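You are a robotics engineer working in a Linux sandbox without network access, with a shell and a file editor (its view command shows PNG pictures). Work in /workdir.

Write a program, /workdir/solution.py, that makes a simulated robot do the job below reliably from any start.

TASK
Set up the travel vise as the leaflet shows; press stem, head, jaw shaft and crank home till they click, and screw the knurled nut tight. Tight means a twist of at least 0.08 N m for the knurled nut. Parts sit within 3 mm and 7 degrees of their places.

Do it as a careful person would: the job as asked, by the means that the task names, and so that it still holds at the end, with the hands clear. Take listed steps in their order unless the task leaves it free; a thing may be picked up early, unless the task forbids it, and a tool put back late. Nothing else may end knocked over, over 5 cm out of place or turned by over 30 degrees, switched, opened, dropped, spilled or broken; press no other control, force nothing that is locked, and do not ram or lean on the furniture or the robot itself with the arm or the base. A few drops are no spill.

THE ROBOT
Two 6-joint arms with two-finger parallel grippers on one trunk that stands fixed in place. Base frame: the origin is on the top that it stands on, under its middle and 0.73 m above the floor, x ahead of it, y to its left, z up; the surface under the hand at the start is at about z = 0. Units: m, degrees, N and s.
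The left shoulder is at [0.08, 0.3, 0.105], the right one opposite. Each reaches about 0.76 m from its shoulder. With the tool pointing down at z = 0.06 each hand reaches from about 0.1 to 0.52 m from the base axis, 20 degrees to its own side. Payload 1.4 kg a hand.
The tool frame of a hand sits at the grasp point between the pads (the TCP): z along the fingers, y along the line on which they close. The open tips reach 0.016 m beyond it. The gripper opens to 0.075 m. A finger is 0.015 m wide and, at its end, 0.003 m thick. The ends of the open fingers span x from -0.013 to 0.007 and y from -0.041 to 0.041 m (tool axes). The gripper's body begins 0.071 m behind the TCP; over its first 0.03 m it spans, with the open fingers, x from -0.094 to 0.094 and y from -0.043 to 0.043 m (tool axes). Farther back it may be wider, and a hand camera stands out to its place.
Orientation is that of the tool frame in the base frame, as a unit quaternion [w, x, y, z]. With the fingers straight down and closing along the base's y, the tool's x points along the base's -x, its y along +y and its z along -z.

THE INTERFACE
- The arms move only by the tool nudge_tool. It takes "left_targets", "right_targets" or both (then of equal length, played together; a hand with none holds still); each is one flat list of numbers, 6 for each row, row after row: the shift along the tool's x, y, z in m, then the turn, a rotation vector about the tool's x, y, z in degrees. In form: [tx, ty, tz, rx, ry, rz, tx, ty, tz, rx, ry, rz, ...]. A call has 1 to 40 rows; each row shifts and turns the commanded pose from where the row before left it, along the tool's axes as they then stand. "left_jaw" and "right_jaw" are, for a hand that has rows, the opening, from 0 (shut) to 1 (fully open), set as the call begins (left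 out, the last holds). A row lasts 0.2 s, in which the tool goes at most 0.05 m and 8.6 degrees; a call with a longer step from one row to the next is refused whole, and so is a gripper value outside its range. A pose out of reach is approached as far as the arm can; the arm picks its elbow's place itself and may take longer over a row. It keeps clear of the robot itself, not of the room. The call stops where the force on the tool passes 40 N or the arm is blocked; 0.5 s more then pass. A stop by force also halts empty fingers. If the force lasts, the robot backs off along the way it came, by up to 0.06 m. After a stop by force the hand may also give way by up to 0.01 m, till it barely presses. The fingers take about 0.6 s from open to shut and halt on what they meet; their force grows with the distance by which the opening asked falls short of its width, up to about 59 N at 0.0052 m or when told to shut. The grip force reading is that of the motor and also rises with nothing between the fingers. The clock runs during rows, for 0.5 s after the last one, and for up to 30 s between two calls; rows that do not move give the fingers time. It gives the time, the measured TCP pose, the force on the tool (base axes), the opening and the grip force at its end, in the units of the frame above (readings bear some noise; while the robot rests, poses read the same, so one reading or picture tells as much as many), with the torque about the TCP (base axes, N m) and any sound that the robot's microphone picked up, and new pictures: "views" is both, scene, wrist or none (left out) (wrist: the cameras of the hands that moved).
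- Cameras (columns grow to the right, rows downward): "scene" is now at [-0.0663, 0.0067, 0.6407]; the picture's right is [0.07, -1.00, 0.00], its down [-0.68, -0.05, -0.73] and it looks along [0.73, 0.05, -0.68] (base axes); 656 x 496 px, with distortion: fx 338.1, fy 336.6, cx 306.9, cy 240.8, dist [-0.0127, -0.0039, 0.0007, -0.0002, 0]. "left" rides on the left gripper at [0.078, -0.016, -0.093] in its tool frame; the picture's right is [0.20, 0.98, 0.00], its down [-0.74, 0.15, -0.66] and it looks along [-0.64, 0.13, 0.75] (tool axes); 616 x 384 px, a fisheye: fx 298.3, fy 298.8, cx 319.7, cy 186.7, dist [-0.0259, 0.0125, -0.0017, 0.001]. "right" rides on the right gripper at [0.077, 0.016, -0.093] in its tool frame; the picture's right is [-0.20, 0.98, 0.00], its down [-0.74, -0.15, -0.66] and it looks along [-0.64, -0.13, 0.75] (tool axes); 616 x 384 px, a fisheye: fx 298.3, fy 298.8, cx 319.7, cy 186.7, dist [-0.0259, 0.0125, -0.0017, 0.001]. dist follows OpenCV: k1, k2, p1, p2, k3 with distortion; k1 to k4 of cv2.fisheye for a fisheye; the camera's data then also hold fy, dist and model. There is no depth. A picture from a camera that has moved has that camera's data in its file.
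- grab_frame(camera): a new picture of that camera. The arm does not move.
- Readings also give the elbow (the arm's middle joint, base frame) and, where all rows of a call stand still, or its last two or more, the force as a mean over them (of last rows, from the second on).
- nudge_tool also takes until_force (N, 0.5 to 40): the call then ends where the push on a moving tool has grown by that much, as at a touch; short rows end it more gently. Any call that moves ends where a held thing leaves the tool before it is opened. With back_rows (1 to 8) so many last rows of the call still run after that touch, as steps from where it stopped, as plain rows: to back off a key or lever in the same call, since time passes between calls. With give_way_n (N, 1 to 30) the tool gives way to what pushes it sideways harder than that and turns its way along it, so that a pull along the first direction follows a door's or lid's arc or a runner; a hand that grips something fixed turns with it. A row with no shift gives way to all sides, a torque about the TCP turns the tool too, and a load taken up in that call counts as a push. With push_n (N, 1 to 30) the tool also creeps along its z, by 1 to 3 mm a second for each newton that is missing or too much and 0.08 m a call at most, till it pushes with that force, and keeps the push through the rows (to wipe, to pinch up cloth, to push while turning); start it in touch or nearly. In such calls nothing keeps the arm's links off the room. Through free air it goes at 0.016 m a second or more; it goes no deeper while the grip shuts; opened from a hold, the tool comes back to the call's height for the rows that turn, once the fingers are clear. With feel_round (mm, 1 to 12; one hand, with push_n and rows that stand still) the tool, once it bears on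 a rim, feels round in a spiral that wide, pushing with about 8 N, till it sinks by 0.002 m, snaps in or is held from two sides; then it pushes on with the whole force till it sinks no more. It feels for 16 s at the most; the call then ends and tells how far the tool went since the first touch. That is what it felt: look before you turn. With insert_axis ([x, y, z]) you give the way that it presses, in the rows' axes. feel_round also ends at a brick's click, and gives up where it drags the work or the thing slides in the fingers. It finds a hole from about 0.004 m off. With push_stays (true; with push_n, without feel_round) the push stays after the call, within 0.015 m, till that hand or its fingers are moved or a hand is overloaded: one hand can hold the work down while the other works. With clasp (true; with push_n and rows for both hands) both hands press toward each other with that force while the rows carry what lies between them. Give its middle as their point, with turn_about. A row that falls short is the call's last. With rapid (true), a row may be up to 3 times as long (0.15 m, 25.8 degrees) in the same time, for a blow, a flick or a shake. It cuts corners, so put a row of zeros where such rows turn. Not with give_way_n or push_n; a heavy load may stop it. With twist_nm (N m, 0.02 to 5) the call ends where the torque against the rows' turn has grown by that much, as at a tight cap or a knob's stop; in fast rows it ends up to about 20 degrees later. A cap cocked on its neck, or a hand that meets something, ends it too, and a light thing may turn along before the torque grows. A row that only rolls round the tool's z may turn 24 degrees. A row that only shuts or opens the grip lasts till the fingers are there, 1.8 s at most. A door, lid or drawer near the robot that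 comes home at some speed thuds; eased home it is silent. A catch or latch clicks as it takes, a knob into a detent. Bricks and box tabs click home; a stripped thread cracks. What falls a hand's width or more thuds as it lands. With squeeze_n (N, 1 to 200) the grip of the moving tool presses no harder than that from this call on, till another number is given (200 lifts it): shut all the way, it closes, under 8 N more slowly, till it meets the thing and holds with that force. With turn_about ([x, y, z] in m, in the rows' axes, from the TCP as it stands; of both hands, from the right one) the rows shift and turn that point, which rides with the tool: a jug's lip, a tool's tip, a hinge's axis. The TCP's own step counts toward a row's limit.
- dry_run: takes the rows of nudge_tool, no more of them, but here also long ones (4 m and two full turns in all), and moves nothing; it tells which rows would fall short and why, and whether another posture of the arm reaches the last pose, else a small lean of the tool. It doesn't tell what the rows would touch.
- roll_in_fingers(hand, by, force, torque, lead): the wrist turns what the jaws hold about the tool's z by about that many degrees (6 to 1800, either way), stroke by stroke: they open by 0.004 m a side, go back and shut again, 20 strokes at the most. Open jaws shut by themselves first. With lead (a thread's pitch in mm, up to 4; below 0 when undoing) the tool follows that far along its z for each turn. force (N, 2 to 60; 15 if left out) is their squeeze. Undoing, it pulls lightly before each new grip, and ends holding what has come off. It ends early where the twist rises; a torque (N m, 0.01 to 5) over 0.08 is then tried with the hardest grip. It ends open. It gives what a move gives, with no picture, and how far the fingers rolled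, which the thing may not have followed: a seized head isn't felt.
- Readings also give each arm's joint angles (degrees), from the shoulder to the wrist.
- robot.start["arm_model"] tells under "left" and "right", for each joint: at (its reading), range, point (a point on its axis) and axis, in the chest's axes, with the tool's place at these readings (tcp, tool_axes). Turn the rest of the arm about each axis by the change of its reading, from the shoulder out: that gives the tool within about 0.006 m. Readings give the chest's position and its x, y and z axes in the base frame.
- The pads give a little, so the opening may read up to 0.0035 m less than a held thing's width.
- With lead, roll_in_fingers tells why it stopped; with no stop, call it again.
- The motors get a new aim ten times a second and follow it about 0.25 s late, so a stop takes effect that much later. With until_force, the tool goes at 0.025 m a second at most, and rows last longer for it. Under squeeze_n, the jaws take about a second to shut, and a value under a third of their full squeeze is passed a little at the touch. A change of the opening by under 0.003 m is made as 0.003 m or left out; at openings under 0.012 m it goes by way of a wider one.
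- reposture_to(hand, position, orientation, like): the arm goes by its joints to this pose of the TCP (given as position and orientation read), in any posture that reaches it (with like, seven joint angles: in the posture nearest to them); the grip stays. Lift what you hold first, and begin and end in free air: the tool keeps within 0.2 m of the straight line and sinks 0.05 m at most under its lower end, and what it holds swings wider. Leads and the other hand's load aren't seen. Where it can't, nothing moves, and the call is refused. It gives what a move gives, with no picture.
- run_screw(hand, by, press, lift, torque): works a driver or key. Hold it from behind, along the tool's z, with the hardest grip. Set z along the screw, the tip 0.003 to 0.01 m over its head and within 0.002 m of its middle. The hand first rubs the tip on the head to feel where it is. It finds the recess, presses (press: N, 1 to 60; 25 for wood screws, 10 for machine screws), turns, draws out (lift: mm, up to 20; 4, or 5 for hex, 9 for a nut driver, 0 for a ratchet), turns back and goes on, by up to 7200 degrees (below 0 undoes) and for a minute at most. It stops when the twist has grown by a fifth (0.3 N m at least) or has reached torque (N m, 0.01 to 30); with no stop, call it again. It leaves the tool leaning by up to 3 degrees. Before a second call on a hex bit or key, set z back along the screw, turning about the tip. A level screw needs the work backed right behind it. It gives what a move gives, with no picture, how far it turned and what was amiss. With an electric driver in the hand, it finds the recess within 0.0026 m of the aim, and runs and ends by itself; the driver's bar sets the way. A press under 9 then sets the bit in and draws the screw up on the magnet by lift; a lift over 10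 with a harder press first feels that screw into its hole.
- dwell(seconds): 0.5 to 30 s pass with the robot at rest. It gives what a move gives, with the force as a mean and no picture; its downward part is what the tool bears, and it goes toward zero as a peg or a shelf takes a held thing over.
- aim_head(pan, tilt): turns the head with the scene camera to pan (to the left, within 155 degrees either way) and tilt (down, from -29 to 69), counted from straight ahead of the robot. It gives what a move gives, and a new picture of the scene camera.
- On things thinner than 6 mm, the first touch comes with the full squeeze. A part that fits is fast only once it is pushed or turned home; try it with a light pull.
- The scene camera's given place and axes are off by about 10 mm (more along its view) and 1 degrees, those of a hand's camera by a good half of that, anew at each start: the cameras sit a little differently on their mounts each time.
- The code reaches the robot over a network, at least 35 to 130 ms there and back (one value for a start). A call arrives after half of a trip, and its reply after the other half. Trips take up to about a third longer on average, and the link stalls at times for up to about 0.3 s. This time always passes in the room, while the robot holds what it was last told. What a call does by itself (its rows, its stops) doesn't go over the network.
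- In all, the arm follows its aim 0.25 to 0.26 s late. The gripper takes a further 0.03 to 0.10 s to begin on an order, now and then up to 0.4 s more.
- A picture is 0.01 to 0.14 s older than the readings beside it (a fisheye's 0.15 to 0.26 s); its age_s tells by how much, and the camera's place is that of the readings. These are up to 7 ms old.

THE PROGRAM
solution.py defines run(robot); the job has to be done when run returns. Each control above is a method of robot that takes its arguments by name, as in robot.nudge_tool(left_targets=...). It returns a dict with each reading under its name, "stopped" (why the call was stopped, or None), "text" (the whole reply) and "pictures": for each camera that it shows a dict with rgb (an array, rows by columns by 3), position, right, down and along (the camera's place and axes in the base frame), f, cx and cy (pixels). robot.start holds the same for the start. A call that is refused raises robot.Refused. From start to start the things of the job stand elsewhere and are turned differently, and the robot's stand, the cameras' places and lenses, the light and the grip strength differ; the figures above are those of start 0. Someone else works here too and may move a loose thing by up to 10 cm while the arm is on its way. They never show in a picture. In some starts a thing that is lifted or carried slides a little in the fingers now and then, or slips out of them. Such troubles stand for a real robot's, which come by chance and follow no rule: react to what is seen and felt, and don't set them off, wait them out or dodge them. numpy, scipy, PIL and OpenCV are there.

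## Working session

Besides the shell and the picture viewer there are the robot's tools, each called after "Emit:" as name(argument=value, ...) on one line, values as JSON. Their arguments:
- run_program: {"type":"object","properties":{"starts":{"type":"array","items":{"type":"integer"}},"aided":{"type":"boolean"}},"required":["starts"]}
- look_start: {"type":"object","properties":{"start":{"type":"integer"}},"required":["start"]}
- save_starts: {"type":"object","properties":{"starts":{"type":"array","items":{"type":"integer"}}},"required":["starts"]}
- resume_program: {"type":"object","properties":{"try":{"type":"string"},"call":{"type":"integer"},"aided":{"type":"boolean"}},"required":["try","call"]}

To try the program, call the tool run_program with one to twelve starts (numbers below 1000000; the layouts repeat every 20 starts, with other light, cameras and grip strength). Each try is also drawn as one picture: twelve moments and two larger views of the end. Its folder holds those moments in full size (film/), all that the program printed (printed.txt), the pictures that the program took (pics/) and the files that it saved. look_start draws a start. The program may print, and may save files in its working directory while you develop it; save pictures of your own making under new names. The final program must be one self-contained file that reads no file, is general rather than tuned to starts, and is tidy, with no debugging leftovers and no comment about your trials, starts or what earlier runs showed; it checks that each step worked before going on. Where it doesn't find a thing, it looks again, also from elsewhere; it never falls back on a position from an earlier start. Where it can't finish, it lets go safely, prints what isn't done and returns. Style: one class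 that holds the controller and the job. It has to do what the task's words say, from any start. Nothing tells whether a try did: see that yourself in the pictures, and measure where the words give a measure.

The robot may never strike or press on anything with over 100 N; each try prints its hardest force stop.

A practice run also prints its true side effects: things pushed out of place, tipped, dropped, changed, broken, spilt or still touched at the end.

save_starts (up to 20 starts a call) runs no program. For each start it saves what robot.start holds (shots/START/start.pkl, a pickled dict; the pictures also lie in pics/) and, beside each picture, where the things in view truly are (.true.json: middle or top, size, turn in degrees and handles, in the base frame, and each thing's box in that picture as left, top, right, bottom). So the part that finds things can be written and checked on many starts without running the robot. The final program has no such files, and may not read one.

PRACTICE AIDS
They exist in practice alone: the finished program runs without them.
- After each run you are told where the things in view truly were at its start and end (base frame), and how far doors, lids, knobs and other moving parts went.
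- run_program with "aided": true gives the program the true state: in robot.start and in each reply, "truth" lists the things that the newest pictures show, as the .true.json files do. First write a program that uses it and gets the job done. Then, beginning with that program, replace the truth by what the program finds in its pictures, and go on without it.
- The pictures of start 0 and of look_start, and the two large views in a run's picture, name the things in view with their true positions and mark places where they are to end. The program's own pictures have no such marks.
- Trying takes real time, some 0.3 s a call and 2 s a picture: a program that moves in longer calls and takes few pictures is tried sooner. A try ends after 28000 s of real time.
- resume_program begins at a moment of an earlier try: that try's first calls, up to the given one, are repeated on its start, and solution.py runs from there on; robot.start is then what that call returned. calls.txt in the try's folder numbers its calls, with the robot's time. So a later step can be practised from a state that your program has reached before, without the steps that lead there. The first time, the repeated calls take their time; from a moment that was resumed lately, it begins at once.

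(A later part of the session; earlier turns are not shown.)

```bash
cd /workdir; cat src/a_geom.py src/b_models.py
```

```text
"""Sets up the travel vise as its leaflet shows.

Every part has a model of convex solids. The models are fitted to the edges and colours of the pictures, and
one Kalman filter holds the parts' poses together with the errors of the joints and of the cameras' mounts.
Grips and paths are planned against the same models. Lengths are in metres; the models are given in mm.
"""
import itertools
from types import SimpleNamespace as Record

import cv2
import numpy as np
from scipy.spatial import ConvexHull
from scipy.spatial.distance import cdist
from scipy.spatial.transform import Rotation

MM = 0.001
DEG = np.pi / 180
X, Y, Z = np.eye(3)


# ---------------------------------------------------------------- poses

def unit(v):
    return v / (np.linalg.norm(v, axis=-1, keepdims=True) + 1e-12)


def pose(rotation=np.eye(3), position=(0, 0, 0)):
    m = np.eye(4)
    m[:3, :3], m[:3, 3] = rotation, position
    return m


def shift(vector):
    return pose(position=vector)


def turn(axis, degrees):
    return pose(cv2.Rodrigues(np.asarray(axis, float) * degrees * DEG)[0])


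def inverse(m):
    return pose(m[:3, :3].T, -m[:3, :3].T @ m[:3, 3])


def carry(m, points):
    return points @ m[:3, :3].T + m[:3, 3]


def from_twist(twist):
    """The pose of a twist: a rotation vector, then a shift."""
    return pose(cv2.Rodrigues(np.array(twist[:3], float))[0], twist[3:])


def to_twist(m):
    return np.r_[Rotation.from_matrix(m[:3, :3]).as_rotvec(), m[:3, 3]]


def skew(v):
    return np.array([[0, -v[2], v[1]], [v[2], 0, -v[0]], [-v[1], v[0], 0.0]])


def adjoint(m):
    """Takes a small twist from the frame m into the frame in which m is given."""
    a = np.zeros((6, 6))
    a[:3, :3] = a[3:, 3:] = m[:3, :3]
    a[3:, :3] = skew(m[:3, 3]) @ m[:3, :3]
    return a


def spread(degrees, millimetres):
    """The covariance of a twist."""
    return np.diag(np.r_[np.ones(3) * degrees * DEG, np.ones(3) * millimetres * MM] ** 2)


def gap(a, b):
    """How far two poses are apart, in metres and degrees."""
    twist = to_twist(inverse(a) @ b)
    return np.linalg.norm(twist[3:]), np.linalg.norm(twist[:3]) / DEG


def heading(m):
    return np.arctan2(m[1, 0], m[0, 0]) / DEG


# ---------------------------------------------------------------- models

COLOURS = DARK, BRASS, RED, BLUE, STEEL, WHITE, BROWN = range(7)


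def solid(points, colour):
    """The convex hull of points (mm), with its faces and edges."""
    points = np.asarray(points, float) * MM
    hull = ConvexHull(points)
    normals = hull.equations[:, :3]
    edges = []
    for i, corners in enumerate(hull.simplices):
        for k, j in enumerate(hull.neighbors[i]):
            if j > i and normals[i] @ normals[j] < 0.9995:
                edges.append((*points[np.delete(corners, k)], normals[i], normals[j]))
    _, first = np.unique(np.round(hull.equations, 5) + 0.0, axis=0, return_index=True)
    corners = points[hull.vertices]
    middle = (corners.min(0) + corners.max(0)) / 2
    return Record(planes=hull.equations[first], corners=corners, edges=edges, colour=colour, middle=middle,
                  radius=np.linalg.norm(corners - middle, axis=1).max(),
                  triangles=points[hull.simplices], normals=normals)


def box(xs, ys, zs, colour):
    return solid(list(itertools.product(xs, ys, zs)), colour)


def ring(axis, at, radius, centre=(0, 0, 0), sides=28):
    """The corners (mm) of a circle about a coordinate axis; of a square, if it has four sides."""
    angles = (np.arange(sides) + 0.5) * 2 * np.pi / sides
    radius = radius * (np.sqrt(2) if sides == 4 else 1.003)
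    flat = np.c_[np.full(sides, at), radius * np.cos(angles), radius * np.sin(angles)]
    return np.roll(flat, int(np.argmax(axis)), axis=1) + centre


def turned(axis, profile, colour, centre=(0, 0, 0), sides=28):
    """A solid of revolution from (place along the axis, radius) pairs."""
    return solid(np.vstack([ring(axis, at, radius, centre, sides) for at, radius in profile]), colour)


def model(solids, holes=()):
    """Points along the edges and on the faces of a thing. A hole is its rim, its outward normal and its colour."""
    rows = []

    def add_edge(a, b, left, right, colour, kind):
        length = np.linalg.norm(b - a)
        count = int(np.ceil(length / np.clip(length / 14, 1.3 * MM, 6 * MM)))
        for t in (np.arange(count) + 0.5) / count:
            rows.append(np.r_[a + t * (b - a), (b - a) / length, left, right, length / count, colour, kind])

    for s in solids:
        for a, b, left, right in s.edges:
            add_edge(a, b, left, right, s.colour, left @ right < 0.8)
    for rim, normal, colour in holes:
        for a, b in zip(rim * MM, np.roll(rim, 1, axis=0) * MM):
            add_edge(a, b, normal, normal, colour, 2)
    edges = np.array(rows)
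    edges = edges[depth_in(solids, edges[:, :3]) < 0.1 * MM]
    triangles = np.vstack([s.triangles for s in solids])
    area = np.linalg.norm(np.cross(triangles[:, 1] - triangles[:, 0], triangles[:, 2] - triangles[:, 0]), axis=1)
    random = np.random.default_rng(0)
    chosen = np.searchsorted(np.cumsum(area), (np.arange(500) + 0.5) / 500 * area.sum())
    spots = np.einsum('nk,nkd->nd', random.dirichlet([1.5] * 3, len(chosen)), triangles[chosen])
    normals = np.vstack([s.normals for s in solids])[chosen]
    colours = np.concatenate([np.full(len(s.triangles), s.colour) for s in solids])[chosen]
    bare = depth_in(solids, spots + 0.3 * MM * normals) < 0
    for rim, normal, _ in holes:
        bare &= np.linalg.norm(spots - rim.mean(0) * MM, axis=1) > np.linalg.norm(rim[0] - rim.mean(0)) * MM
    corners = np.vstack([s.corners for s in solids])
    middle = (corners.min(0) + corners.max(0)) / 2
    return Record(solids=solids, points=edges[:, :3], tangents=edges[:, 3:6], left=edges[:, 6:9],
                  right=edges[:, 9:12], lengths=edges[:, 12], colours=edges[:, 13].astype(int),
                  kinds=edges[:, 14].astype(int), spots=spots[bare], spot_normals=normals[bare],
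                  spot_colours=colours[bare], corners=corners, middle=middle,
                  radius=np.linalg.norm(corners - middle, axis=1).max())


def depth_in(solids, points):
    """How deep points lie in the solids; negative outside."""
    return np.max([-(points @ s.planes[:, :3].T + s.planes[:, 3]).max(-1) for s in solids], axis=0)


def blocked(solids, eye, points, grow=-0.15 * MM):
    """Which of the lines from the eye to the points pass through a solid."""
    hit = np.zeros(len(points), bool)
    rays = points - eye
    lengths = np.linalg.norm(rays, axis=1)
    for s in solids:
        along = np.clip(rays @ (s.middle - eye) / lengths ** 2, 0, 1)
        near = np.nonzero(~hit & (np.linalg.norm(eye + along[:, None] * rays - s.middle, axis=1)
                                  < s.radius + abs(grow)))[0]
        if len(near):
            rate = rays[near] @ s.planes[:, :3].T + 1e-12
            t = (grow - s.planes[:, :3] @ eye - s.planes[:, 3]) / rate
            enter, leave = np.where(rate < 0, t, 0).max(1), np.where(rate > 0, t, 1).min(1)
            hit[near] = np.maximum(enter, 0) < np.minimum(leave, 1)
    return hit


def collar(colour):
    return turned(Z, [(0, 11), (13, 11)], colour, sides=4)


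def bar(start, end, colour):
    """The arm of a collar between two points (x, y)."""
    start, end = np.array(start, float), np.array(end, float)
    side = unit(end - start)[::-1] * [4, -4]
    return solid([(*(p + k * side), z) for p in (start, end) for k in (1, -1) for z in (0, 4)], colour)


def wire(start, end):
    return solid(np.vstack([ring(Z, p[2], 1.5, (p[0], p[1], 0), 6) for p in (start, end)]), STEEL)


def square_hole(at, normal, colour):
    return ring(Z, at, 5.3, sides=4), normal, colour


MODELS = {
    'pedestal': model([box((-30, 100), (-45, 45), (0, 8.5), DARK), turned(Z, [(8.5, 15.3), (32, 13)], DARK)],
                      [square_hole(32, Z, DARK)]),
    'stem': model([turned(Z, [(0, 3.8), (2, 5), (86, 5)], STEEL, sides=4),
                   turned(Z, [(86, 5), (94, 5)], RED, sides=4),
                   turned(Z, [(94, 5), (110, 5), (112, 3.8)], STEEL, sides=4)]),
    'sleeve': model([turned(Z, [(0, 10.1), (0.9, 11), (35.1, 11), (36, 10.1)], BRASS)],
                    [square_hole(36, Z, BRASS), square_hole(0, -Z, BRASS)]),
    'rest': model([collar(RED), bar((11, 0), (138, 0), RED), wire((135, 0, 4), (135, 0, 33.5)),
                   wire((135, 0, 33.5), (135, 11, 44)), wire((135, 0, 33.5), (135, -11, 44))],
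                  [square_hole(13, Z, RED), square_hole(0, -Z, RED)]),
    'screen': model([collar(BLUE), bar((8, 4.1), (95, 46.2), BLUE), box((62, 122), (44.5, 48.1), (0, 65.2), WHITE)],
                    [square_hole(13, Z, BLUE), square_hole(0, -Z, BLUE)]),
    'head': model([solid([(x, a * y, b * z) for x in (-19, 19) for y, z in ((11, 6.7), (6.7, 10.3))
                          for a in (1, -1) for b in (1, -1)], DARK),
                   box((-10.9, 10.9), (-10.9, 10.9), (-27.8, -10.3), DARK), turned(X, [(-22, 9.7), (-19, 9.7)], BRASS),
                   turned(Z, [(10.3, 2.5), (17.6, 2.5)], STEEL, sides=14)],
                  [(ring(X, 19, 5.1), X, DARK), (ring(X, -22, 5.1), -X, BRASS), square_hole(-27.8, -Z, DARK)]),
    'shaft': model([turned(X, [(-51.3, 3.8), (-48.5, 4.9), (0, 4.9)], STEEL), turned(X, [(0, 9), (6.8, 9)], STEEL),
                    turned(X, [(6.8, 7), (27.8, 7)], STEEL), turned(X, [(27.8, 9), (41.5, 9)], BRASS),
                    turned(X, [(41.5, 5.6), (54, 5), (69.7, 1.5)], DARK)]),
    'crank': model([turned(X, [(-13.8, 10), (0, 10)], BRASS), box((-5.8, 0), (-5, 5), (-37.8, -8), BRASS),
                    turned(X, [(-23.8, 6), (-5.8, 6)], BROWN, centre=(0, 0, -32))], [(ring(X, 0, 5), X, BRASS)]),
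    'nut': model([turned(Z, [(0, 9), (13.7, 9)], BRASS)], [(ring(Z, 0, 3), -Z, BRASS)]),
    'holder': model([box((-23, 23), (-16, 16), (-4, -2), WHITE), box((-11, 11), (-11, 11), (-2, 13), WHITE)]),
    'cradle': model([box((-45, 43.5), (-14, 14), (-24, -21), WHITE), box((-38, -32), (-8.3, 8.3), (-21, 0), WHITE),
                     box((32, 38), (-12.4, 12.4), (-21, 0), WHITE)]),
    'leaflet': model([solid([(x, y, z) for y in (-210, 210) for x, z in ((0, 1), (134, 265), (137, 263), (3, 0))],
                            WHITE)]),
}


def finger(side):
    """The finger on one side of the tool's y axis, with its pad at y = 0."""
    def section(z, far, inner, outer):
        return [(x, side * y, z) for x in (7.3, far) for y in (inner, outer)]
    knuckle, root = section(-9.6, -27.1, 0.9, 7.4), section(-45, -60.2, 3.4, 21.8)
    return [solid(section(16, -3.2, 0.1, 2.8) + section(11.2, -8.5, 0.1, 3.7) + knuckle, DARK),
            solid(knuckle + root, DARK), solid(root + section(-53, -76, 3.4, 25) + section(-61.2, -90, 3.4, 25), DARK)]


def open_fingers(opening):
    """A model of both fingers with only those edges that stand free against the room."""
    shape = model([solid((s.corners + side * Y * opening / 2) / MM, DARK) for side in (1, -1) for s in finger(side)[:2]])
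    shape.kinds[:] = 0
    shape.lengths[shape.points[:, 2] < -44.5 * MM] = 0
    return shape


def links(side):
    """The solids of an arm, for each frame of its chain."""
    return {0: [turned(Z, [(0, 48), (145, 55)], DARK, sides=8)],
            1: [box((-38, 38), (-40, 40), (0, 300), WHITE)],
            2: [box((-95, 40), (-55, 55), (-40, 80), DARK), box((-90, -30), (-32, 32), (80, 275), WHITE)],
            3: [box((-88, 30), (-36, 36), (-32, 32), DARK), box((-88, -35), (-32, 32), (32, 104), DARK)],
            6: [box((-94, 9), (-46, 46), (-88, -61), DARK),
                turned(Z, [(-196, 32), (-88, 32)], DARK, centre=(-44, 0, 0), sides=8),
                box((58, 96), (16 * side - 18, 16 * side + 18), (-118, -75), DARK),
                box((-15, 60), (16 * side - 16, 16 * side + 16), (-125, -103), DARK)]}


FINGERS = {side: finger(side) for side in (1, -1)}
LINKS = {'left': links(-1), 'right': links(1)}
MAST = [turned(Z, [(0, 62), (25, 62)], DARK, sides=8),
        solid(np.vstack([ring(Z, 0, 32, sides=4), ring(Z, 520, 30, (-100, 0, 0), 4)]), DARK)]
```

```bash
cd /workdir; cat src/c_vision.py src/d_arm.py
```

```text
# ---------------------------------------------------------------- pictures

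ORIENTATIONS = 8
BLURS = (1.0, 2.2, 4.5, 9.0)


def view_of(picture):
    """A picture with its lens, the camera's pose as it is read, and its edges."""
    rgb = picture['rgb'].astype(np.float32)
    axes = Rotation.from_matrix(np.array([picture['right'], picture['down'], picture['along']]).T).as_matrix()
    plain = cv2.morphologyEx(cv2.GaussianBlur(rgb, (0, 0), 0.7), cv2.MORPH_OPEN, np.ones((3, 3), np.uint8))
    return Record(rgb=rgb, read=pose(axes, picture['position']), focal=np.array([picture['f'], picture['fy']]),
                  centre=np.array([picture['cx'], picture['cy']]), dist=np.array(picture['dist']),
                  fisheye=picture['model'] == 'fisheye', size=np.array(rgb.shape[1::-1]), maps={},
                  slopes=[cv2.Sobel(plain, -1, dx, 1 - dx, scale=0.125) for dx in (1, 0)],
                  light=cv2.GaussianBlur(plain.mean(2), (0, 0), 2) + 40)


def project(view, points):
    """The pixels of points in the camera's frame."""
    k = view.dist
    radial = np.hypot(points[..., 0], points[..., 1]) + 1e-12
    if view.fisheye:
        angle = np.arctan2(radial, points[..., 2])
        flat = points[..., :2] * (angle * np.polyval([k[3], k[2], k[1], k[0], 1], angle ** 2) / radial)[..., None]
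    else:
        flat = points[..., :2] / np.maximum(points[..., 2:], radial[..., None] / 2)
        square = (flat ** 2).sum(-1, keepdims=True)
        lean = k[3:1:-1]
        flat = flat * (np.polyval([k[4], k[1], k[0], 1], square) + 2 * (flat @ lean)[..., None]) + square * lean
    return flat * view.focal + view.centre


def rays_of(view, pixels):
    """The directions, in the camera's frame, in which pixels look."""
    def direction(flat):
        radial = np.linalg.norm(flat, axis=-1, keepdims=True) + 1e-9
        angle = radial if view.fisheye else np.arctan(radial)
        return np.concatenate([flat / radial * np.sin(angle), np.cos(angle)], axis=-1)
    flat = (pixels - view.centre) / view.focal
    for _ in range(4):
        flat = flat + (pixels - project(view, direction(flat))) / view.focal
    return direction(flat)


def in_picture(view, points):
    pixels = project(view, points)
    return ((pixels > 4) & (pixels < view.size - 5)).all(-1) & (unit(points)[..., 2] > 0.55)


def sample(image, pixels):
    grid = pixels.astype(np.float32).reshape(len(pixels), -1, 2)
    values = cv2.remap(image, grid, None, cv2.INTER_LINEAR, borderMode=cv2.BORDER_REPLICATE)
    return values.reshape(pixels.shape[:-1] + image.shape[2:])


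def ramp(values, zero, one):
    return np.clip((values - zero) / (one - zero), 0, 1)


def colour_maps(view):
    """For each colour of the models, how well each pixel fits it."""
    smooth = np.log(cv2.GaussianBlur(view.rgb, (0, 0), 0.8) + 6)
    red, blue = smooth[..., 0] - smooth[..., 1], smooth[..., 2] - smooth[..., 1]
    level = smooth.mean(2)
    level = level - np.percentile(level[::4, ::4], 70)
    grey = ramp(np.hypot(red, blue), 0.38, 0.22)
    return np.array([grey * ramp(level, -0.2, -0.45),
                     ramp(-blue - red, 0.12, 0.28) * ramp(red, -0.15, -0.05) * ramp(red + 0.4 * blue, 0.35, 0.2),
                     ramp(red + 0.7 * blue, 0.25, 0.45),
                     ramp(blue - red, 0.45, 0.7) * ramp(blue, 0.15, 0.3),
                     grey * ramp(level, -0.9, -0.4),
                     grey * ramp(level, -0.4, -0.1),
                     ramp(red, 0.15, 0.25) * ramp(red, 0.8, 0.6)])


def edge_evidence(across, along, light):
    """How much the slopes across and along a line speak for an edge there, from 0 to 1."""
    strength = np.maximum(across - along, 0) / light ** 2
    return strength / (strength + 0.04 ** 2)


def maps_of(view, level):
    """Edge evidence by orientation, and the colour maps, both widened for a search at this level."""
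    if level not in view.maps:
        if level == 0:
            gx, gy = view.slopes
            xx, xy, yy = ((a * b).sum(2) for a, b in ((gx, gx), (gx, gy), (gy, gy)))
            edges = []
            for angle in np.arange(ORIENTATIONS) * np.pi / ORIENTATIONS:
                c, s = np.float32(np.cos(angle)), np.float32(np.sin(angle))
                across = c * c * xx + 2 * c * s * xy + s * s * yy
                edges.append(edge_evidence(across, 2 * (xx + yy - across), view.light))
            view.maps[0] = np.concatenate([edges, colour_maps(view)]).astype(np.float32)
        else:
            size = 2 * int(BLURS[level] * 0.5) + 1
            view.maps[level] = np.array([
                cv2.GaussianBlur(cv2.dilate(m, np.ones((size, size), np.uint8)) if i < ORIENTATIONS else m,
                                 (0, 0), BLURS[level] * 0.5) for i, m in enumerate(maps_of(view, 0))])
    return view.maps[level]


def pixel_motion(view, place, points):
    """The pixels of a thing's points, and how they move with a twist of the thing."""
    seen = carry(place, points)
    pixels = project(view, seen)
    by_shift = np.stack([(project(view, seen + 1e-5 * place[:3, i]) - pixels) / 1e-5 for i in range(3)], -1)
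    return pixels, np.concatenate([np.cross(points[:, None], by_shift), by_shift], -1)


def screen_of(solids, place, margin):
    """Solids at a place in the camera's frame, as something that hides what lies behind it."""
    middles = carry(place, np.array([s.middle for s in solids]))
    sines = (np.array([s.radius for s in solids]) + margin) / np.linalg.norm(middles, axis=1)
    return Record(solids=solids, back=inverse(place), margin=margin, toward=unit(middles),
                  cosines=np.where(sines < 1, np.sqrt(np.abs(1 - sines ** 2)), -1))


def hidden(points, others):
    """Which points in the camera's frame lie behind one of the screens."""
    hit, rays = np.zeros(len(points), bool), unit(points)
    for other in others:
        ahead = (rays @ other.toward.T > other.cosines).any(0)
        if ahead.any():
            hit |= blocked(itertools.compress(other.solids, ahead), other.back[:3, 3], carry(other.back, points),
                           other.margin)
    return hit


def outline(view, shape, place, others=()):
    """The edges and face spots of a thing that the camera sees, and their share of all that face it."""
    eye = inverse(place)[:3, 3]

    toward = unit(eye - shape.points)
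    left, right = (toward * shape.left).sum(1), (toward * shape.right).sum(1)
    rim = left * right <= 0
    index = np.nonzero(rim | ((shape.kinds > 0) & (np.minimum(left, right) > 0.15)))[0]
    facing = (unit(eye - shape.spots) * shape.spot_normals).sum(1)
    spots = np.nonzero(facing > 0.2)[0]
    both = np.vstack([shape.points[index], shape.spots[spots]])
    bare = ~blocked(shape.solids, eye, both)
    visible = bare & in_picture(view, carry(place, both)) & ~hidden(carry(place, both), others)
    index, spots = index[visible[:len(index)]], spots[visible[len(index):]]
    points = shape.points[index]
    pixels, motion = pixel_motion(view, place, points)
    tangents = np.einsum('nij,nj->ni', motion[:, :, 3:], shape.tangents[index])
    lengths = np.linalg.norm(tangents, axis=1) * shape.lengths[index]
    normals = unit(tangents[:, ::-1] * [1, -1])
    outward = unit(np.cross(toward[index], shape.tangents[index]))
    outward *= np.sign((outward * (shape.left + shape.right)[index]).sum(1, keepdims=True) + 1e-9)
    normals *= np.sign(np.einsum('ni,nij,nj->n', normals, motion[:, :, 3:], outward))[:, None]
    beside = points + outward * np.linalg.norm(eye - points, axis=1, keepdims=True) * 2 / view.focal[0]
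    outer = rim[index] & ~blocked(shape.solids, eye, eye + 3 * (beside - eye), 0)
    return Record(points=points, pixels=pixels, motion=motion, normals=normals, lengths=lengths, outer=outer,
                  weights=lengths * np.where(outer | (shape.kinds[index] == 2), 1, 0.35), index=index,
                  colours=shape.colours[index], spots=shape.spots[spots], spot_colours=shape.spot_colours[spots],
                  spot_weights=facing[spots], share=visible.sum() / max(bare.sum(), 1))


def probes(view, seen, place, count):
    """Where to read the maps to score a fit: pixels, their motion, the maps' numbers and weights."""
    def spaced(weights, number):
        return np.searchsorted(np.cumsum(weights), (np.arange(number) + 0.5) / number * weights.sum())
    e = spaced(seen.weights, count)
    angle = np.arctan2(seen.normals[e, 1], seen.normals[e, 0])
    groups = [(seen.pixels[e], seen.motion[e], np.rint(angle / np.pi * ORIENTATIONS).astype(int) % ORIENTATIONS, 0.6)]
    if len(seen.spots):
        s = spaced(seen.spot_weights, count // 2)
        groups.append((*pixel_motion(view, place, seen.spots[s]), ORIENTATIONS + seen.spot_colours[s], 0.4))
    distinct = seen.lengths * (seen.outer & (seen.colours < STEEL))
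    if distinct.any():
        o = spaced(distinct, count // 2)
        groups.append((seen.pixels[o] + 3.5 * seen.normals[o], seen.motion[o], ORIENTATIONS + seen.colours[o], -0.2))
    pixels, motion, layers = (np.concatenate([g[i] for g in groups]) for i in range(3))
    return pixels, motion, layers, np.concatenate([np.full(len(g[0]), g[3] / len(g[0])) for g in groups])


def scores(view, level, probe, twists):
    pixels, motion, layers, weights = probe
    moved = (twists @ motion.reshape(-1, 6).T).astype(np.float32) + (pixels.ravel() + 0.5).astype(np.float32)
    u, v = (np.clip(moved[:, i::2].astype(np.int32), 0, view.size[i] - 1) for i in range(2))
    return maps_of(view, level).ravel()[(layers * view.size[1] + v) * view.size[0] + u] @ weights


def search(view, shape, place, covariance, others=(), particles=1200):
    """The best scoring twist within the covariance, by a swarm that narrows from coarse to fine."""
    seen = outline(view, shape, place, others)
    if seen.lengths.sum() < 15:
        return np.zeros(6), -1.0
    probe = probes(view, seen, place, 100)
    random = np.random.default_rng(0)
    root = np.linalg.cholesky(covariance)
    effect = probe[1].reshape(-1, 6) @ root
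    gains, axes = np.linalg.eigh(effect.T @ effect / len(effect))
    first = min(np.searchsorted(BLURS, np.sqrt(gains[-1]) / 3), len(BLURS) - 1)
    swarm = random.normal(size=(2 * particles, 6)) * 1.2
    swarm[0] = 0
    for level in [first] + [k for k in range(first, -1, -1) for _ in range(2)]:
        value = scores(view, level, probe, swarm @ root.T) - 0.004 * (swarm ** 2).sum(1)
        best = swarm[np.argsort(-value)[:particles // 20]]
        steps = random.normal(size=(particles, 6)) / np.sqrt(3 + np.abs(gains) / (0.6 * BLURS[level]) ** 2) @ axes.T
        swarm = np.vstack([best, best[random.integers(len(best), size=particles)] + steps])
    return root @ best[0], value.max()


def refine(view, shape, prior, covariance, twist, others=()):
    """Fits the edges to a fraction of a pixel. Gives the pose, its information matrix and its score."""
    stiffness = np.zeros((7, 7))
    stiffness[:6, :6], stiffness[6, 6] = np.linalg.inv(covariance), 1 / 0.3 ** 2
    place, swell = prior @ from_twist(twist), 0.0
    for reach in (3.5, 2.5, 2.0, 1.5):
        seen = outline(view, shape, place, others)
        if seen.lengths.sum() < 15:
            return None
        offsets = np.arange(-reach - 0.5, reach + 0.6, 0.5)
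        line = seen.pixels[:, None] + offsets[:, None] * seen.normals[:, None]
        gx, gy = (sample(g, line) for g in view.slopes)
        across = ((gx * seen.normals[:, :1, None] + gy * seen.normals[:, 1:, None]) ** 2).sum(2)
        along = (gx ** 2 + gy ** 2).sum(2) - across
        slope = np.sqrt(across)
        peaks = (slope[:, 1:-1] >= slope[:, :-2]) & (slope[:, 1:-1] > slope[:, 2:])
        peak = 1 + np.argmax(peaks * slope[:, 1:-1] * np.exp(-(offsets[1:-1] / reach) ** 2), axis=1)
        n = np.arange(len(peak))
        before, top, after = (slope[n, peak + i] for i in (-1, 0, 1))
        found = offsets[peak] + np.clip(0.25 * (after - before) / np.maximum(2 * top - before - after, 1e-6), -0.5, 0.5)
        trust = peaks.any(1) * edge_evidence(across[n, peak], 2 * along[n, peak], sample(view.light, seen.pixels))
        rows = np.c_[np.einsum('ni,nij->nj', seen.normals, seen.motion), seen.outer]
        weights = trust * seen.weights / max(6, seen.weights.sum() / 50) / 0.35 ** 2
        state = np.r_[to_twist(inverse(prior) @ place), 0]
        step = np.r_[np.zeros(6), swell]
        for _ in range(4):
            robust = weights / (1 + ((found - rows @ step) / (0.35 * reach)) ** 2) ** 2
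            information = rows.T @ (rows * robust[:, None])
            step = np.linalg.solve(information + stiffness, rows.T @ (robust * found) - stiffness @ state)
        pull = rows.T @ (robust * (found - rows @ step))
        place, swell = place @ from_twist(step[:6]), step[6]
    share = information[:6, 6] / (information[6, 6] + stiffness[6, 6])
    misses = found - rows @ step
    matched = trust * np.exp(-(misses / 1.2) ** 2)
    colour = scores(view, 0, probes(view, seen, place, 160), step[None, :6])[0]
    return Record(place=place, information=information[:6, :6] - np.outer(share, information[6, :6]), pull=pull[:6],
                  edges=matched @ seen.weights / seen.weights.sum(), score=colour, length=seen.weights.sum(),
                  seen=seen, misses=misses, trust=trust)


# ---------------------------------------------------------------- arms

HANDS = ('left', 'right')
JOINTS = [0, 1, 3, 4, 5, 6]
SHOULDER, UPPER_ARM, FOREARM, WRIST = np.array([(20, 0, 105.1), (0, 0, 264), (-60, 0, 245), (0, 0, 73.9)]) * MM
TIP = np.array([44.1, 0, 166.4]) * MM
STIFFNESS = np.array([80, 80, 80, 10, 10, 10.0])


def rotations(axis, angles):
    k = skew(axis)
    angles = np.asarray(angles)[..., None, None]
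    return np.eye(3) + np.sin(angles) * k + (1 - np.cos(angles)) * (k @ k)


def chain(base, q):
    """The frames of the six joints and of the tool. The angles may be stacked."""
    frames = np.zeros(q.shape[:-1] + (7, 4, 4))
    rotation, position = np.eye(3), base
    links = zip((0 * X, SHOULDER, UPPER_ARM, FOREARM, WRIST, 0 * X), (Z, Y, Y, Y, X, Z))
    for i, (link, axis) in enumerate(links):
        position = position + rotation @ link
        rotation = rotation @ rotations(axis, q[..., i] - (i == 4) * np.pi / 2)
        frames[..., i, :3, :3], frames[..., i, :3, 3] = rotation, position
    frames[..., 6, :3, :3], frames[..., 6, :3, 3] = rotation, position + rotation @ TIP
    frames[..., 3, 3] = 1
    return frames


def tool_at(base, q):
    return chain(base, q)[..., 6, :, :]


def angles_for(base, tool):
    """The joint angles that bring the tool to a pose; the elbow is straight where that is too far away."""
    wrist = tool[..., :3, 3] - tool[..., :3, :3] @ TIP - base
    swing = np.arctan2(wrist[..., 1], wrist[..., 0])
    r = rotations(Z, -swing) @ tool[..., :3, :3]
    pitch = np.arctan2(r[..., 0, 2], r[..., 2, 2]) % (2 * np.pi)
    out = np.hypot(wrist[..., 0], wrist[..., 1]) - SHOULDER[0] - WRIST[2] * np.sin(pitch)
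    up = wrist[..., 2] - SHOULDER[2] - WRIST[2] * np.cos(pitch)
    a, b = UPPER_ARM[2], np.linalg.norm(FOREARM)
    bend = np.arccos(np.clip((out ** 2 + up ** 2 - a * a - b * b) / (2 * a * b), -1, 1))
    shoulder = np.arctan2(out, up) - np.arctan2(b * np.sin(bend), a + b * np.cos(bend))
    elbow = bend - np.arctan2(FOREARM[0], FOREARM[2])
    return np.stack([swing, shoulder, elbow, pitch - shoulder - elbow, np.arccos(np.clip(r[..., 1, 2], -1, 1)),
                     np.arctan2(r[..., 1, 0], r[..., 1, 1])], -1)


def jacobian(base, q):
    """The twist of the tool in the base frame for each joint."""
    frames = chain(base, q)[:6]
    axes = np.array([frame[:3, :3] @ axis for frame, axis in zip(frames, (Z, Y, Y, Y, X, Z))])
    return np.c_[axes, np.cross(frames[:, :3, 3], axes)].T


def other_hand(hand):
    return HANDS[hand == 'left']
```

```bash
cd /workdir; cat src/e_find.py src/f_grips.py
```

```text
# ---------------------------------------------------------------- finding things

REGION = np.array([[0.07, -0.62], [0.68, 0.52]])


def resting(name, up):
    """A thing's model, and its pose when it rests on the table with this direction up."""
    rotation = Rotation.align_vectors([Z], [unit(np.array(up, float))])[0].as_matrix()
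    return Record(shape=MODELS[name], pose=pose(rotation, -Z * (MODELS[name].corners @ rotation[2]).min()), stand=None)


def standing(name, stand):
    """The same for a thing in its stand."""
    return Record(shape=model(MODELS[name].solids + MODELS[stand].solids), pose=resting(stand, Z).pose, stand=stand)


def looks(colour, anchor, area, period, stances, knocked=()):
    """How a thing shows: a colour, a point (mm) that has it, the least area (mm2) of it there, the turn after which
    it looks the same, the ways in which it is laid out, and the ways in which it may lie after a fall."""
    return Record(colour=colour, anchor=np.array(anchor) * MM, area=area, period=period, stances=stances,
                  knocked=list(knocked))


LOOKS = {
    'pedestal': looks(DARK, (35, 0, 8), 900, 360, [resting('pedestal', Z)]),
    'screen': looks(BLUE, (0, 0, 9), 100, 360, [resting('screen', Z)],
                    [resting('screen', (0.3, -0.9, -0.3)), resting('screen', (-0.45, 0.6, -0.65))]),
    'rest': looks(RED, (0, 0, 9), 100, 360, [resting('rest', Z)],
                  [resting('rest', (0.05, k, 0.15)) for k in (1, -1)] + [resting('rest', (0.24, 0, -1))]),
    'shaft': looks(BRASS, (35, 0, 0), 40, 360, [standing('shaft', 'cradle')], [resting('shaft', Z)]),
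    'stem': looks(RED, (0, 0, 90), 10, 360, [standing('stem', 'holder')], [resting('stem', X)]),
    'head': looks(DARK, (0, 0, -5), 200, 360, [resting('head', up) for up in (Y, -Y, Z)],
                  [resting('head', up) for up in (X, -X)]),
    'crank': looks(BRASS, (-7, 0, 0), 50, 360, [resting('crank', up) for up in ((0, 1, 0.125), (0, -1, 0.125), -X)],
                   [resting('crank', (1, 0, -0.45))]),
    'sleeve': looks(BRASS, (0, 0, 18), 100, 90, [resting('sleeve', Z)], [resting('sleeve', X)]),
    'nut': looks(BRASS, (0, 0, 7), 40, 1, [resting('nut', Z)], [resting('nut', X), resting('nut', -Z)]),
}


def table_spread(world, anchor, degrees, millimetres, lean=1.5):
    """The covariance of a thing that may turn about a point and slide on the table."""
    to_own = adjoint(shift(anchor) @ pose(world[:3, :3].T))
    return to_own @ spread([lean, lean, degrees], [millimetres, millimetres, lean]) @ to_own.T


def quality(fit):
    return -1.0 if fit is None else (fit.edges + fit.score) / 2


def detect(view, camera, look, stances, others, wanted, tries=7):
    """Looks for a thing wherever its colour shows, at the places on the table that are wanted. Gives the fits,
    best first; their worth is lowered where the patch of colour reaches beyond the thing."""
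    mask = maps_of(view, 0)[ORIENTATIONS + look.colour] > 0.3
    every = mask.sum() // 15000 + 1
    patches = cv2.connectedComponents(mask.astype(np.uint8))[1][mask][::every]
    rays = rays_of(view, np.argwhere(mask)[::every, ::-1].astype(float))
    keep = np.nonzero(in_picture(view, rays) & (rays @ camera[2, :3] < -0.2))[0]
    keep = keep[~hidden(rays[keep] * (camera[2, 3] / -(rays[keep] @ camera[2, :3]))[:, None], others)]
    rays, patches = rays[keep], patches[keep]
    back, guesses = inverse(camera), []
    for stance in stances:
        anchor = carry(stance.pose, look.anchor)
        points = carry(camera, rays * ((anchor[2] - camera[2, 3]) / (rays @ camera[2, :3]))[:, None])
        points = points[wanted(points[:, :2])]
        cells, member = np.unique(np.floor(points[:, :2] / max(0.04, 0.12 * camera[2, 3])), axis=0, return_inverse=True)
        period = look.period if stance.pose[2, 2] > 0.9 else 360
        for cell in range(len(cells)):
            spots = points[member.ravel() == cell]
            middle = spots.mean(0)
            distance = np.linalg.norm(middle - camera[:3, 3])
            if len(spots) * every * (distance / view.focal[0]) ** 2 < look.area * MM ** 2:
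                continue
            moves = np.array([np.r_[0, 0, k * DEG, spot - middle] for k in (-5, 0, 5)
                              for spot in spots[::len(spots) // 80 + 1]])
            for yaw in range(0, period, 15):
                world = shift(middle) @ turn(Z, yaw) @ shift(-anchor) @ stance.pose
                seen = outline(view, stance.shape, back @ world)
                if seen.share > 0.5 and seen.lengths.sum() > 15:
                    twists = moves @ adjoint(inverse(world) @ shift(middle)).T
                    value = scores(view, 1 if distance > 0.3 else 2, probes(view, seen, back @ world, 50), twists)
                    guesses.append((value.max(), stance, world @ from_twist(twists[value.argmax()])))
    fits, taken = [], []
    for _, stance, world in sorted(guesses, key=lambda guess: -guess[0]):
        near = [other for other in taken if gap(other @ shift(look.anchor), world @ shift(look.anchor))[0] < 0.02]
        if len(near) > tries / 2 or any(gap(other, world)[1] < 20 for other in near):
            continue
        taken.append(world)
        covariance = table_spread(world, look.anchor, 7, 4)
        twist, _ = search(view, stance.shape, back @ world, covariance, others, particles=400)
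        fit = refine(view, stance.shape, back @ world, covariance, twist, others)
        if fit is not None and fit.seen.share > 0.5:
            inside = hidden(2 * rays, [screen_of(stance.shape.solids, fit.place, 1.5 * fit.place[2, 3] / view.focal[0])])
            touched = np.isin(patches, patches[inside])
            fit.world, fit.stance = camera @ fit.place, stance
            fit.worth = quality(fit) - 0.3 * (1 - inside.sum() / max(touched.sum(), 1))
            fits.append(fit)
        if len(taken) == tries:
            break
    return sorted(fits, key=lambda fit: -fit.worth)


def in_region(points):
    return ((points > REGION[0]) & (points < REGION[1])).all(-1)


def find_leaflets(view, camera, others):
    """The poses of the boards that stand behind the parts."""
    back, shape, fits = inverse(camera), MODELS['leaflet'], []
    for x, y in itertools.product((0.47, 0.55, 0.63), np.arange(-0.4, 0.7, 0.07)):
        covariance = spread([0.7, 0.7, 2], [30, 25, 4])
        twist, value = search(view, shape, back @ shift([x, y, 0]), covariance, others, particles=300)
        if value > 0.5:
            fit = refine(view, shape, back @ shift([x, y, 0]), covariance, twist, others)
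            if quality(fit) > 0.6 and fit.seen.share > 0.4:
                fits.append(fit)
    found = []
    for fit in sorted(fits, key=lambda fit: -quality(fit)):
        if all(gap(fit.place, other.place)[0] > 0.42 for other in found):
            found.append(fit)
    return found


# ---------------------------------------------------------------- grips and fits

PAD = np.array([0, 0, 9]) * MM
WIDEST = 0.075


def balls(solids, slacks):
    """Balls (centre, radius) that cover the solids and stand out from each by its slack (mm) at most."""
    found = []
    for s, slack in zip(solids, np.broadcast_to(slacks, len(solids)) * MM):
        low, high = s.corners.min(0), s.corners.max(0)
        step = max(slack, (np.prod(high - low) / 2500) ** (1 / 3))
        grid = np.array(list(itertools.product(*(np.linspace(a, b, int((b - a) / step) + 3) for a, b in zip(low, high)))))
        points = np.vstack([grid[depth_in([s], grid) > -1e-6], s.corners])
        radii = depth_in([s], points) + slack
        covers = cdist(points, points) <= radii[:, None]
        bare = np.ones(len(points), bool)
        while bare.any():
            best = np.argmax(covers[:, bare].sum(1))
            found.append(np.r_[points[best], radii[best]])
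            bare &= ~covers[best]
    return np.array(found)


FINGER_BALLS = balls(FINGERS[1], [2, 5, 8])
LINK_BALLS = {hand: {k: balls(solids, 9 if k == 6 else 16) for k, solids in LINKS[hand].items()} for hand in LINKS}
LOAD_BALLS = {name: balls(MODELS[name].solids, 7 if name == 'pedestal' else 3) for name in LOOKS}


def hand_balls(hand, opening):
    finger_balls = FINGER_BALLS + [0, opening / 2, 0, 0]
    return np.vstack([LINK_BALLS[hand][6], finger_balls, finger_balls * [1, -1, 1, 1]])


def distance_to(solids, place, spheres, reach=0.06):
    """The least distance between solids and each of a stack of sets of balls, up to a reach."""
    centres, radii = carry(inverse(place), spheres[..., :3]), spheres[..., 3]
    least = np.full(radii.shape, reach)
    for s in solids:
        outside = np.maximum(s.corners.min(0) - centres, centres - s.corners.max(0))
        near = outside.max(-1) < radii + reach
        apart = np.maximum(np.linalg.norm(np.maximum(outside[near], 0), axis=1) - 1e-9, -depth_in([s], centres[near]))
        least[near] = np.minimum(least[near], apart - radii[near])
    return least.min(-1)


def grips(name, *pinches):
    """The tool's poses in a part's frame for pinches: a point (mm), the directions across, the width, a cost."""
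    found = []
    face = np.array([(x, 0, z) for z in np.arange(-10, 16.5, 2) for x in np.linspace(7, max(0.88 * z - 18.4, -28), 9)])
    face[:, 0] = np.minimum(face[:, 0], 7) * MM
    face[:, 2] *= MM
    for point, directions, width, cost in pinches:
        for across, sign, angle in itertools.product(directions, (1, -1), range(0, 360, 10)):
            start = Rotation.align_vectors([sign * across, Z if abs(across[2]) < 0.9 else X], [Y, Z], [1e3, 1])[0]
            tool = pose(start.as_matrix(), np.array(point) * MM) @ turn(Y, angle) @ shift(-PAD)
            pads = carry(tool, np.vstack([face + k * Y * width * MM / 2 for k in (1, -1)]))
            found.append((tool, width * MM, cost, depth_in(MODELS[name].solids, pads).max() < 0.6 * MM))
    poses, widths, costs, fitting = map(np.array, zip(*found))
    return Record(poses=poses[fitting], widths=widths[fitting], costs=costs[fitting])


def around(axis, first, angles):
    return [turn(axis, angle)[:3, :3] @ first for angle in angles]


LEVEL = around(Z, X, range(0, 180, 15))
GRIPS = {
    'pedestal': grips('pedestal', ((0, 0, 21), LEVEL, 29.6, 0)),
    'stem': grips('stem', ((0, 0, 68), (X, Y), 10, 0), ((0, 0, 98), (X, Y), 10, 0.5)),
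    'sleeve': grips('sleeve', ((0, 0, 22), LEVEL, 22, 0)),
    'rest': grips('rest', ((0, 0, 10.5), (Y,), 22, 0), ((0, 0, 14), (X,), 22, 2)),
    'screen': grips('screen', ((0, 0, 10.5), (Y,), 22, 0), ((0, 0, 14), (X,), 22, 2), ((85, 46.3, 52), (Y,), 3.6, 2)),
    'head': grips('head', ((0, 0, -1), (Y,), 22, 0), ((-1.5, 0, 0), (X,), 41, 0.5)),
    'shaft': grips('shaft', ((17, 0, 3.5), (Y,), 14, 0), ((34.6, 0, 0), (Y,), 18, 0.5)),
    'crank': grips('crank', ((-8, 0, 0), (Y,), 20, 0), ((-6, 0, -14), (Z,), 48, 1), ((-6.9, 0, 0), (X,), 13.8, 1)),
    'nut': grips('nut', ((0, 0, 11), LEVEL, 18, 0)),
}


def fit_on(parent, seat, way, travel, mouth, force=0, turns=1):
    """Where (mm) a part sits on another, the way and the travel by which it gets there, the point of it that meets
    the other first, the force that it takes, and in how many turns about z it may sit."""
    return Record(parent=parent, seats=[shift(np.array(seat) * MM) @ turn(Z, k * 360 / turns) for k in range(turns)],
                  way=way, travel=travel * MM, mouth=np.array(mouth) * MM, force=force)


FITS = {
    'stem': fit_on('pedestal', (0, 0, 8), -Z, 24, (0, 0, 0), 30, 4),
    'sleeve': fit_on('pedestal', (0, 0, 32), -Z, 88, (0, 0, 0), 0, 4),
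    'rest': fit_on('pedestal', (0, 0, 68), -Z, 52, (0, 0, 0)),
    'screen': fit_on('pedestal', (0, 0, 81), -Z, 39, (0, 0, 0)),
    'head': fit_on('pedestal', (0, 0, 128), -Z, 20, (0, 0, -27.8), 30),
    'shaft': fit_on('head', (19, 0, 0), -X, 51.3, (-51.3, 0, 0), 30),
    'crank': fit_on('head', (-22, 0, 0), X, 10.3, (0, 0, 0), 30),
    'nut': fit_on('head', (0, 0, 10.3), -Z, 7.3, (0, 0, 0), 0, 12),
}
```

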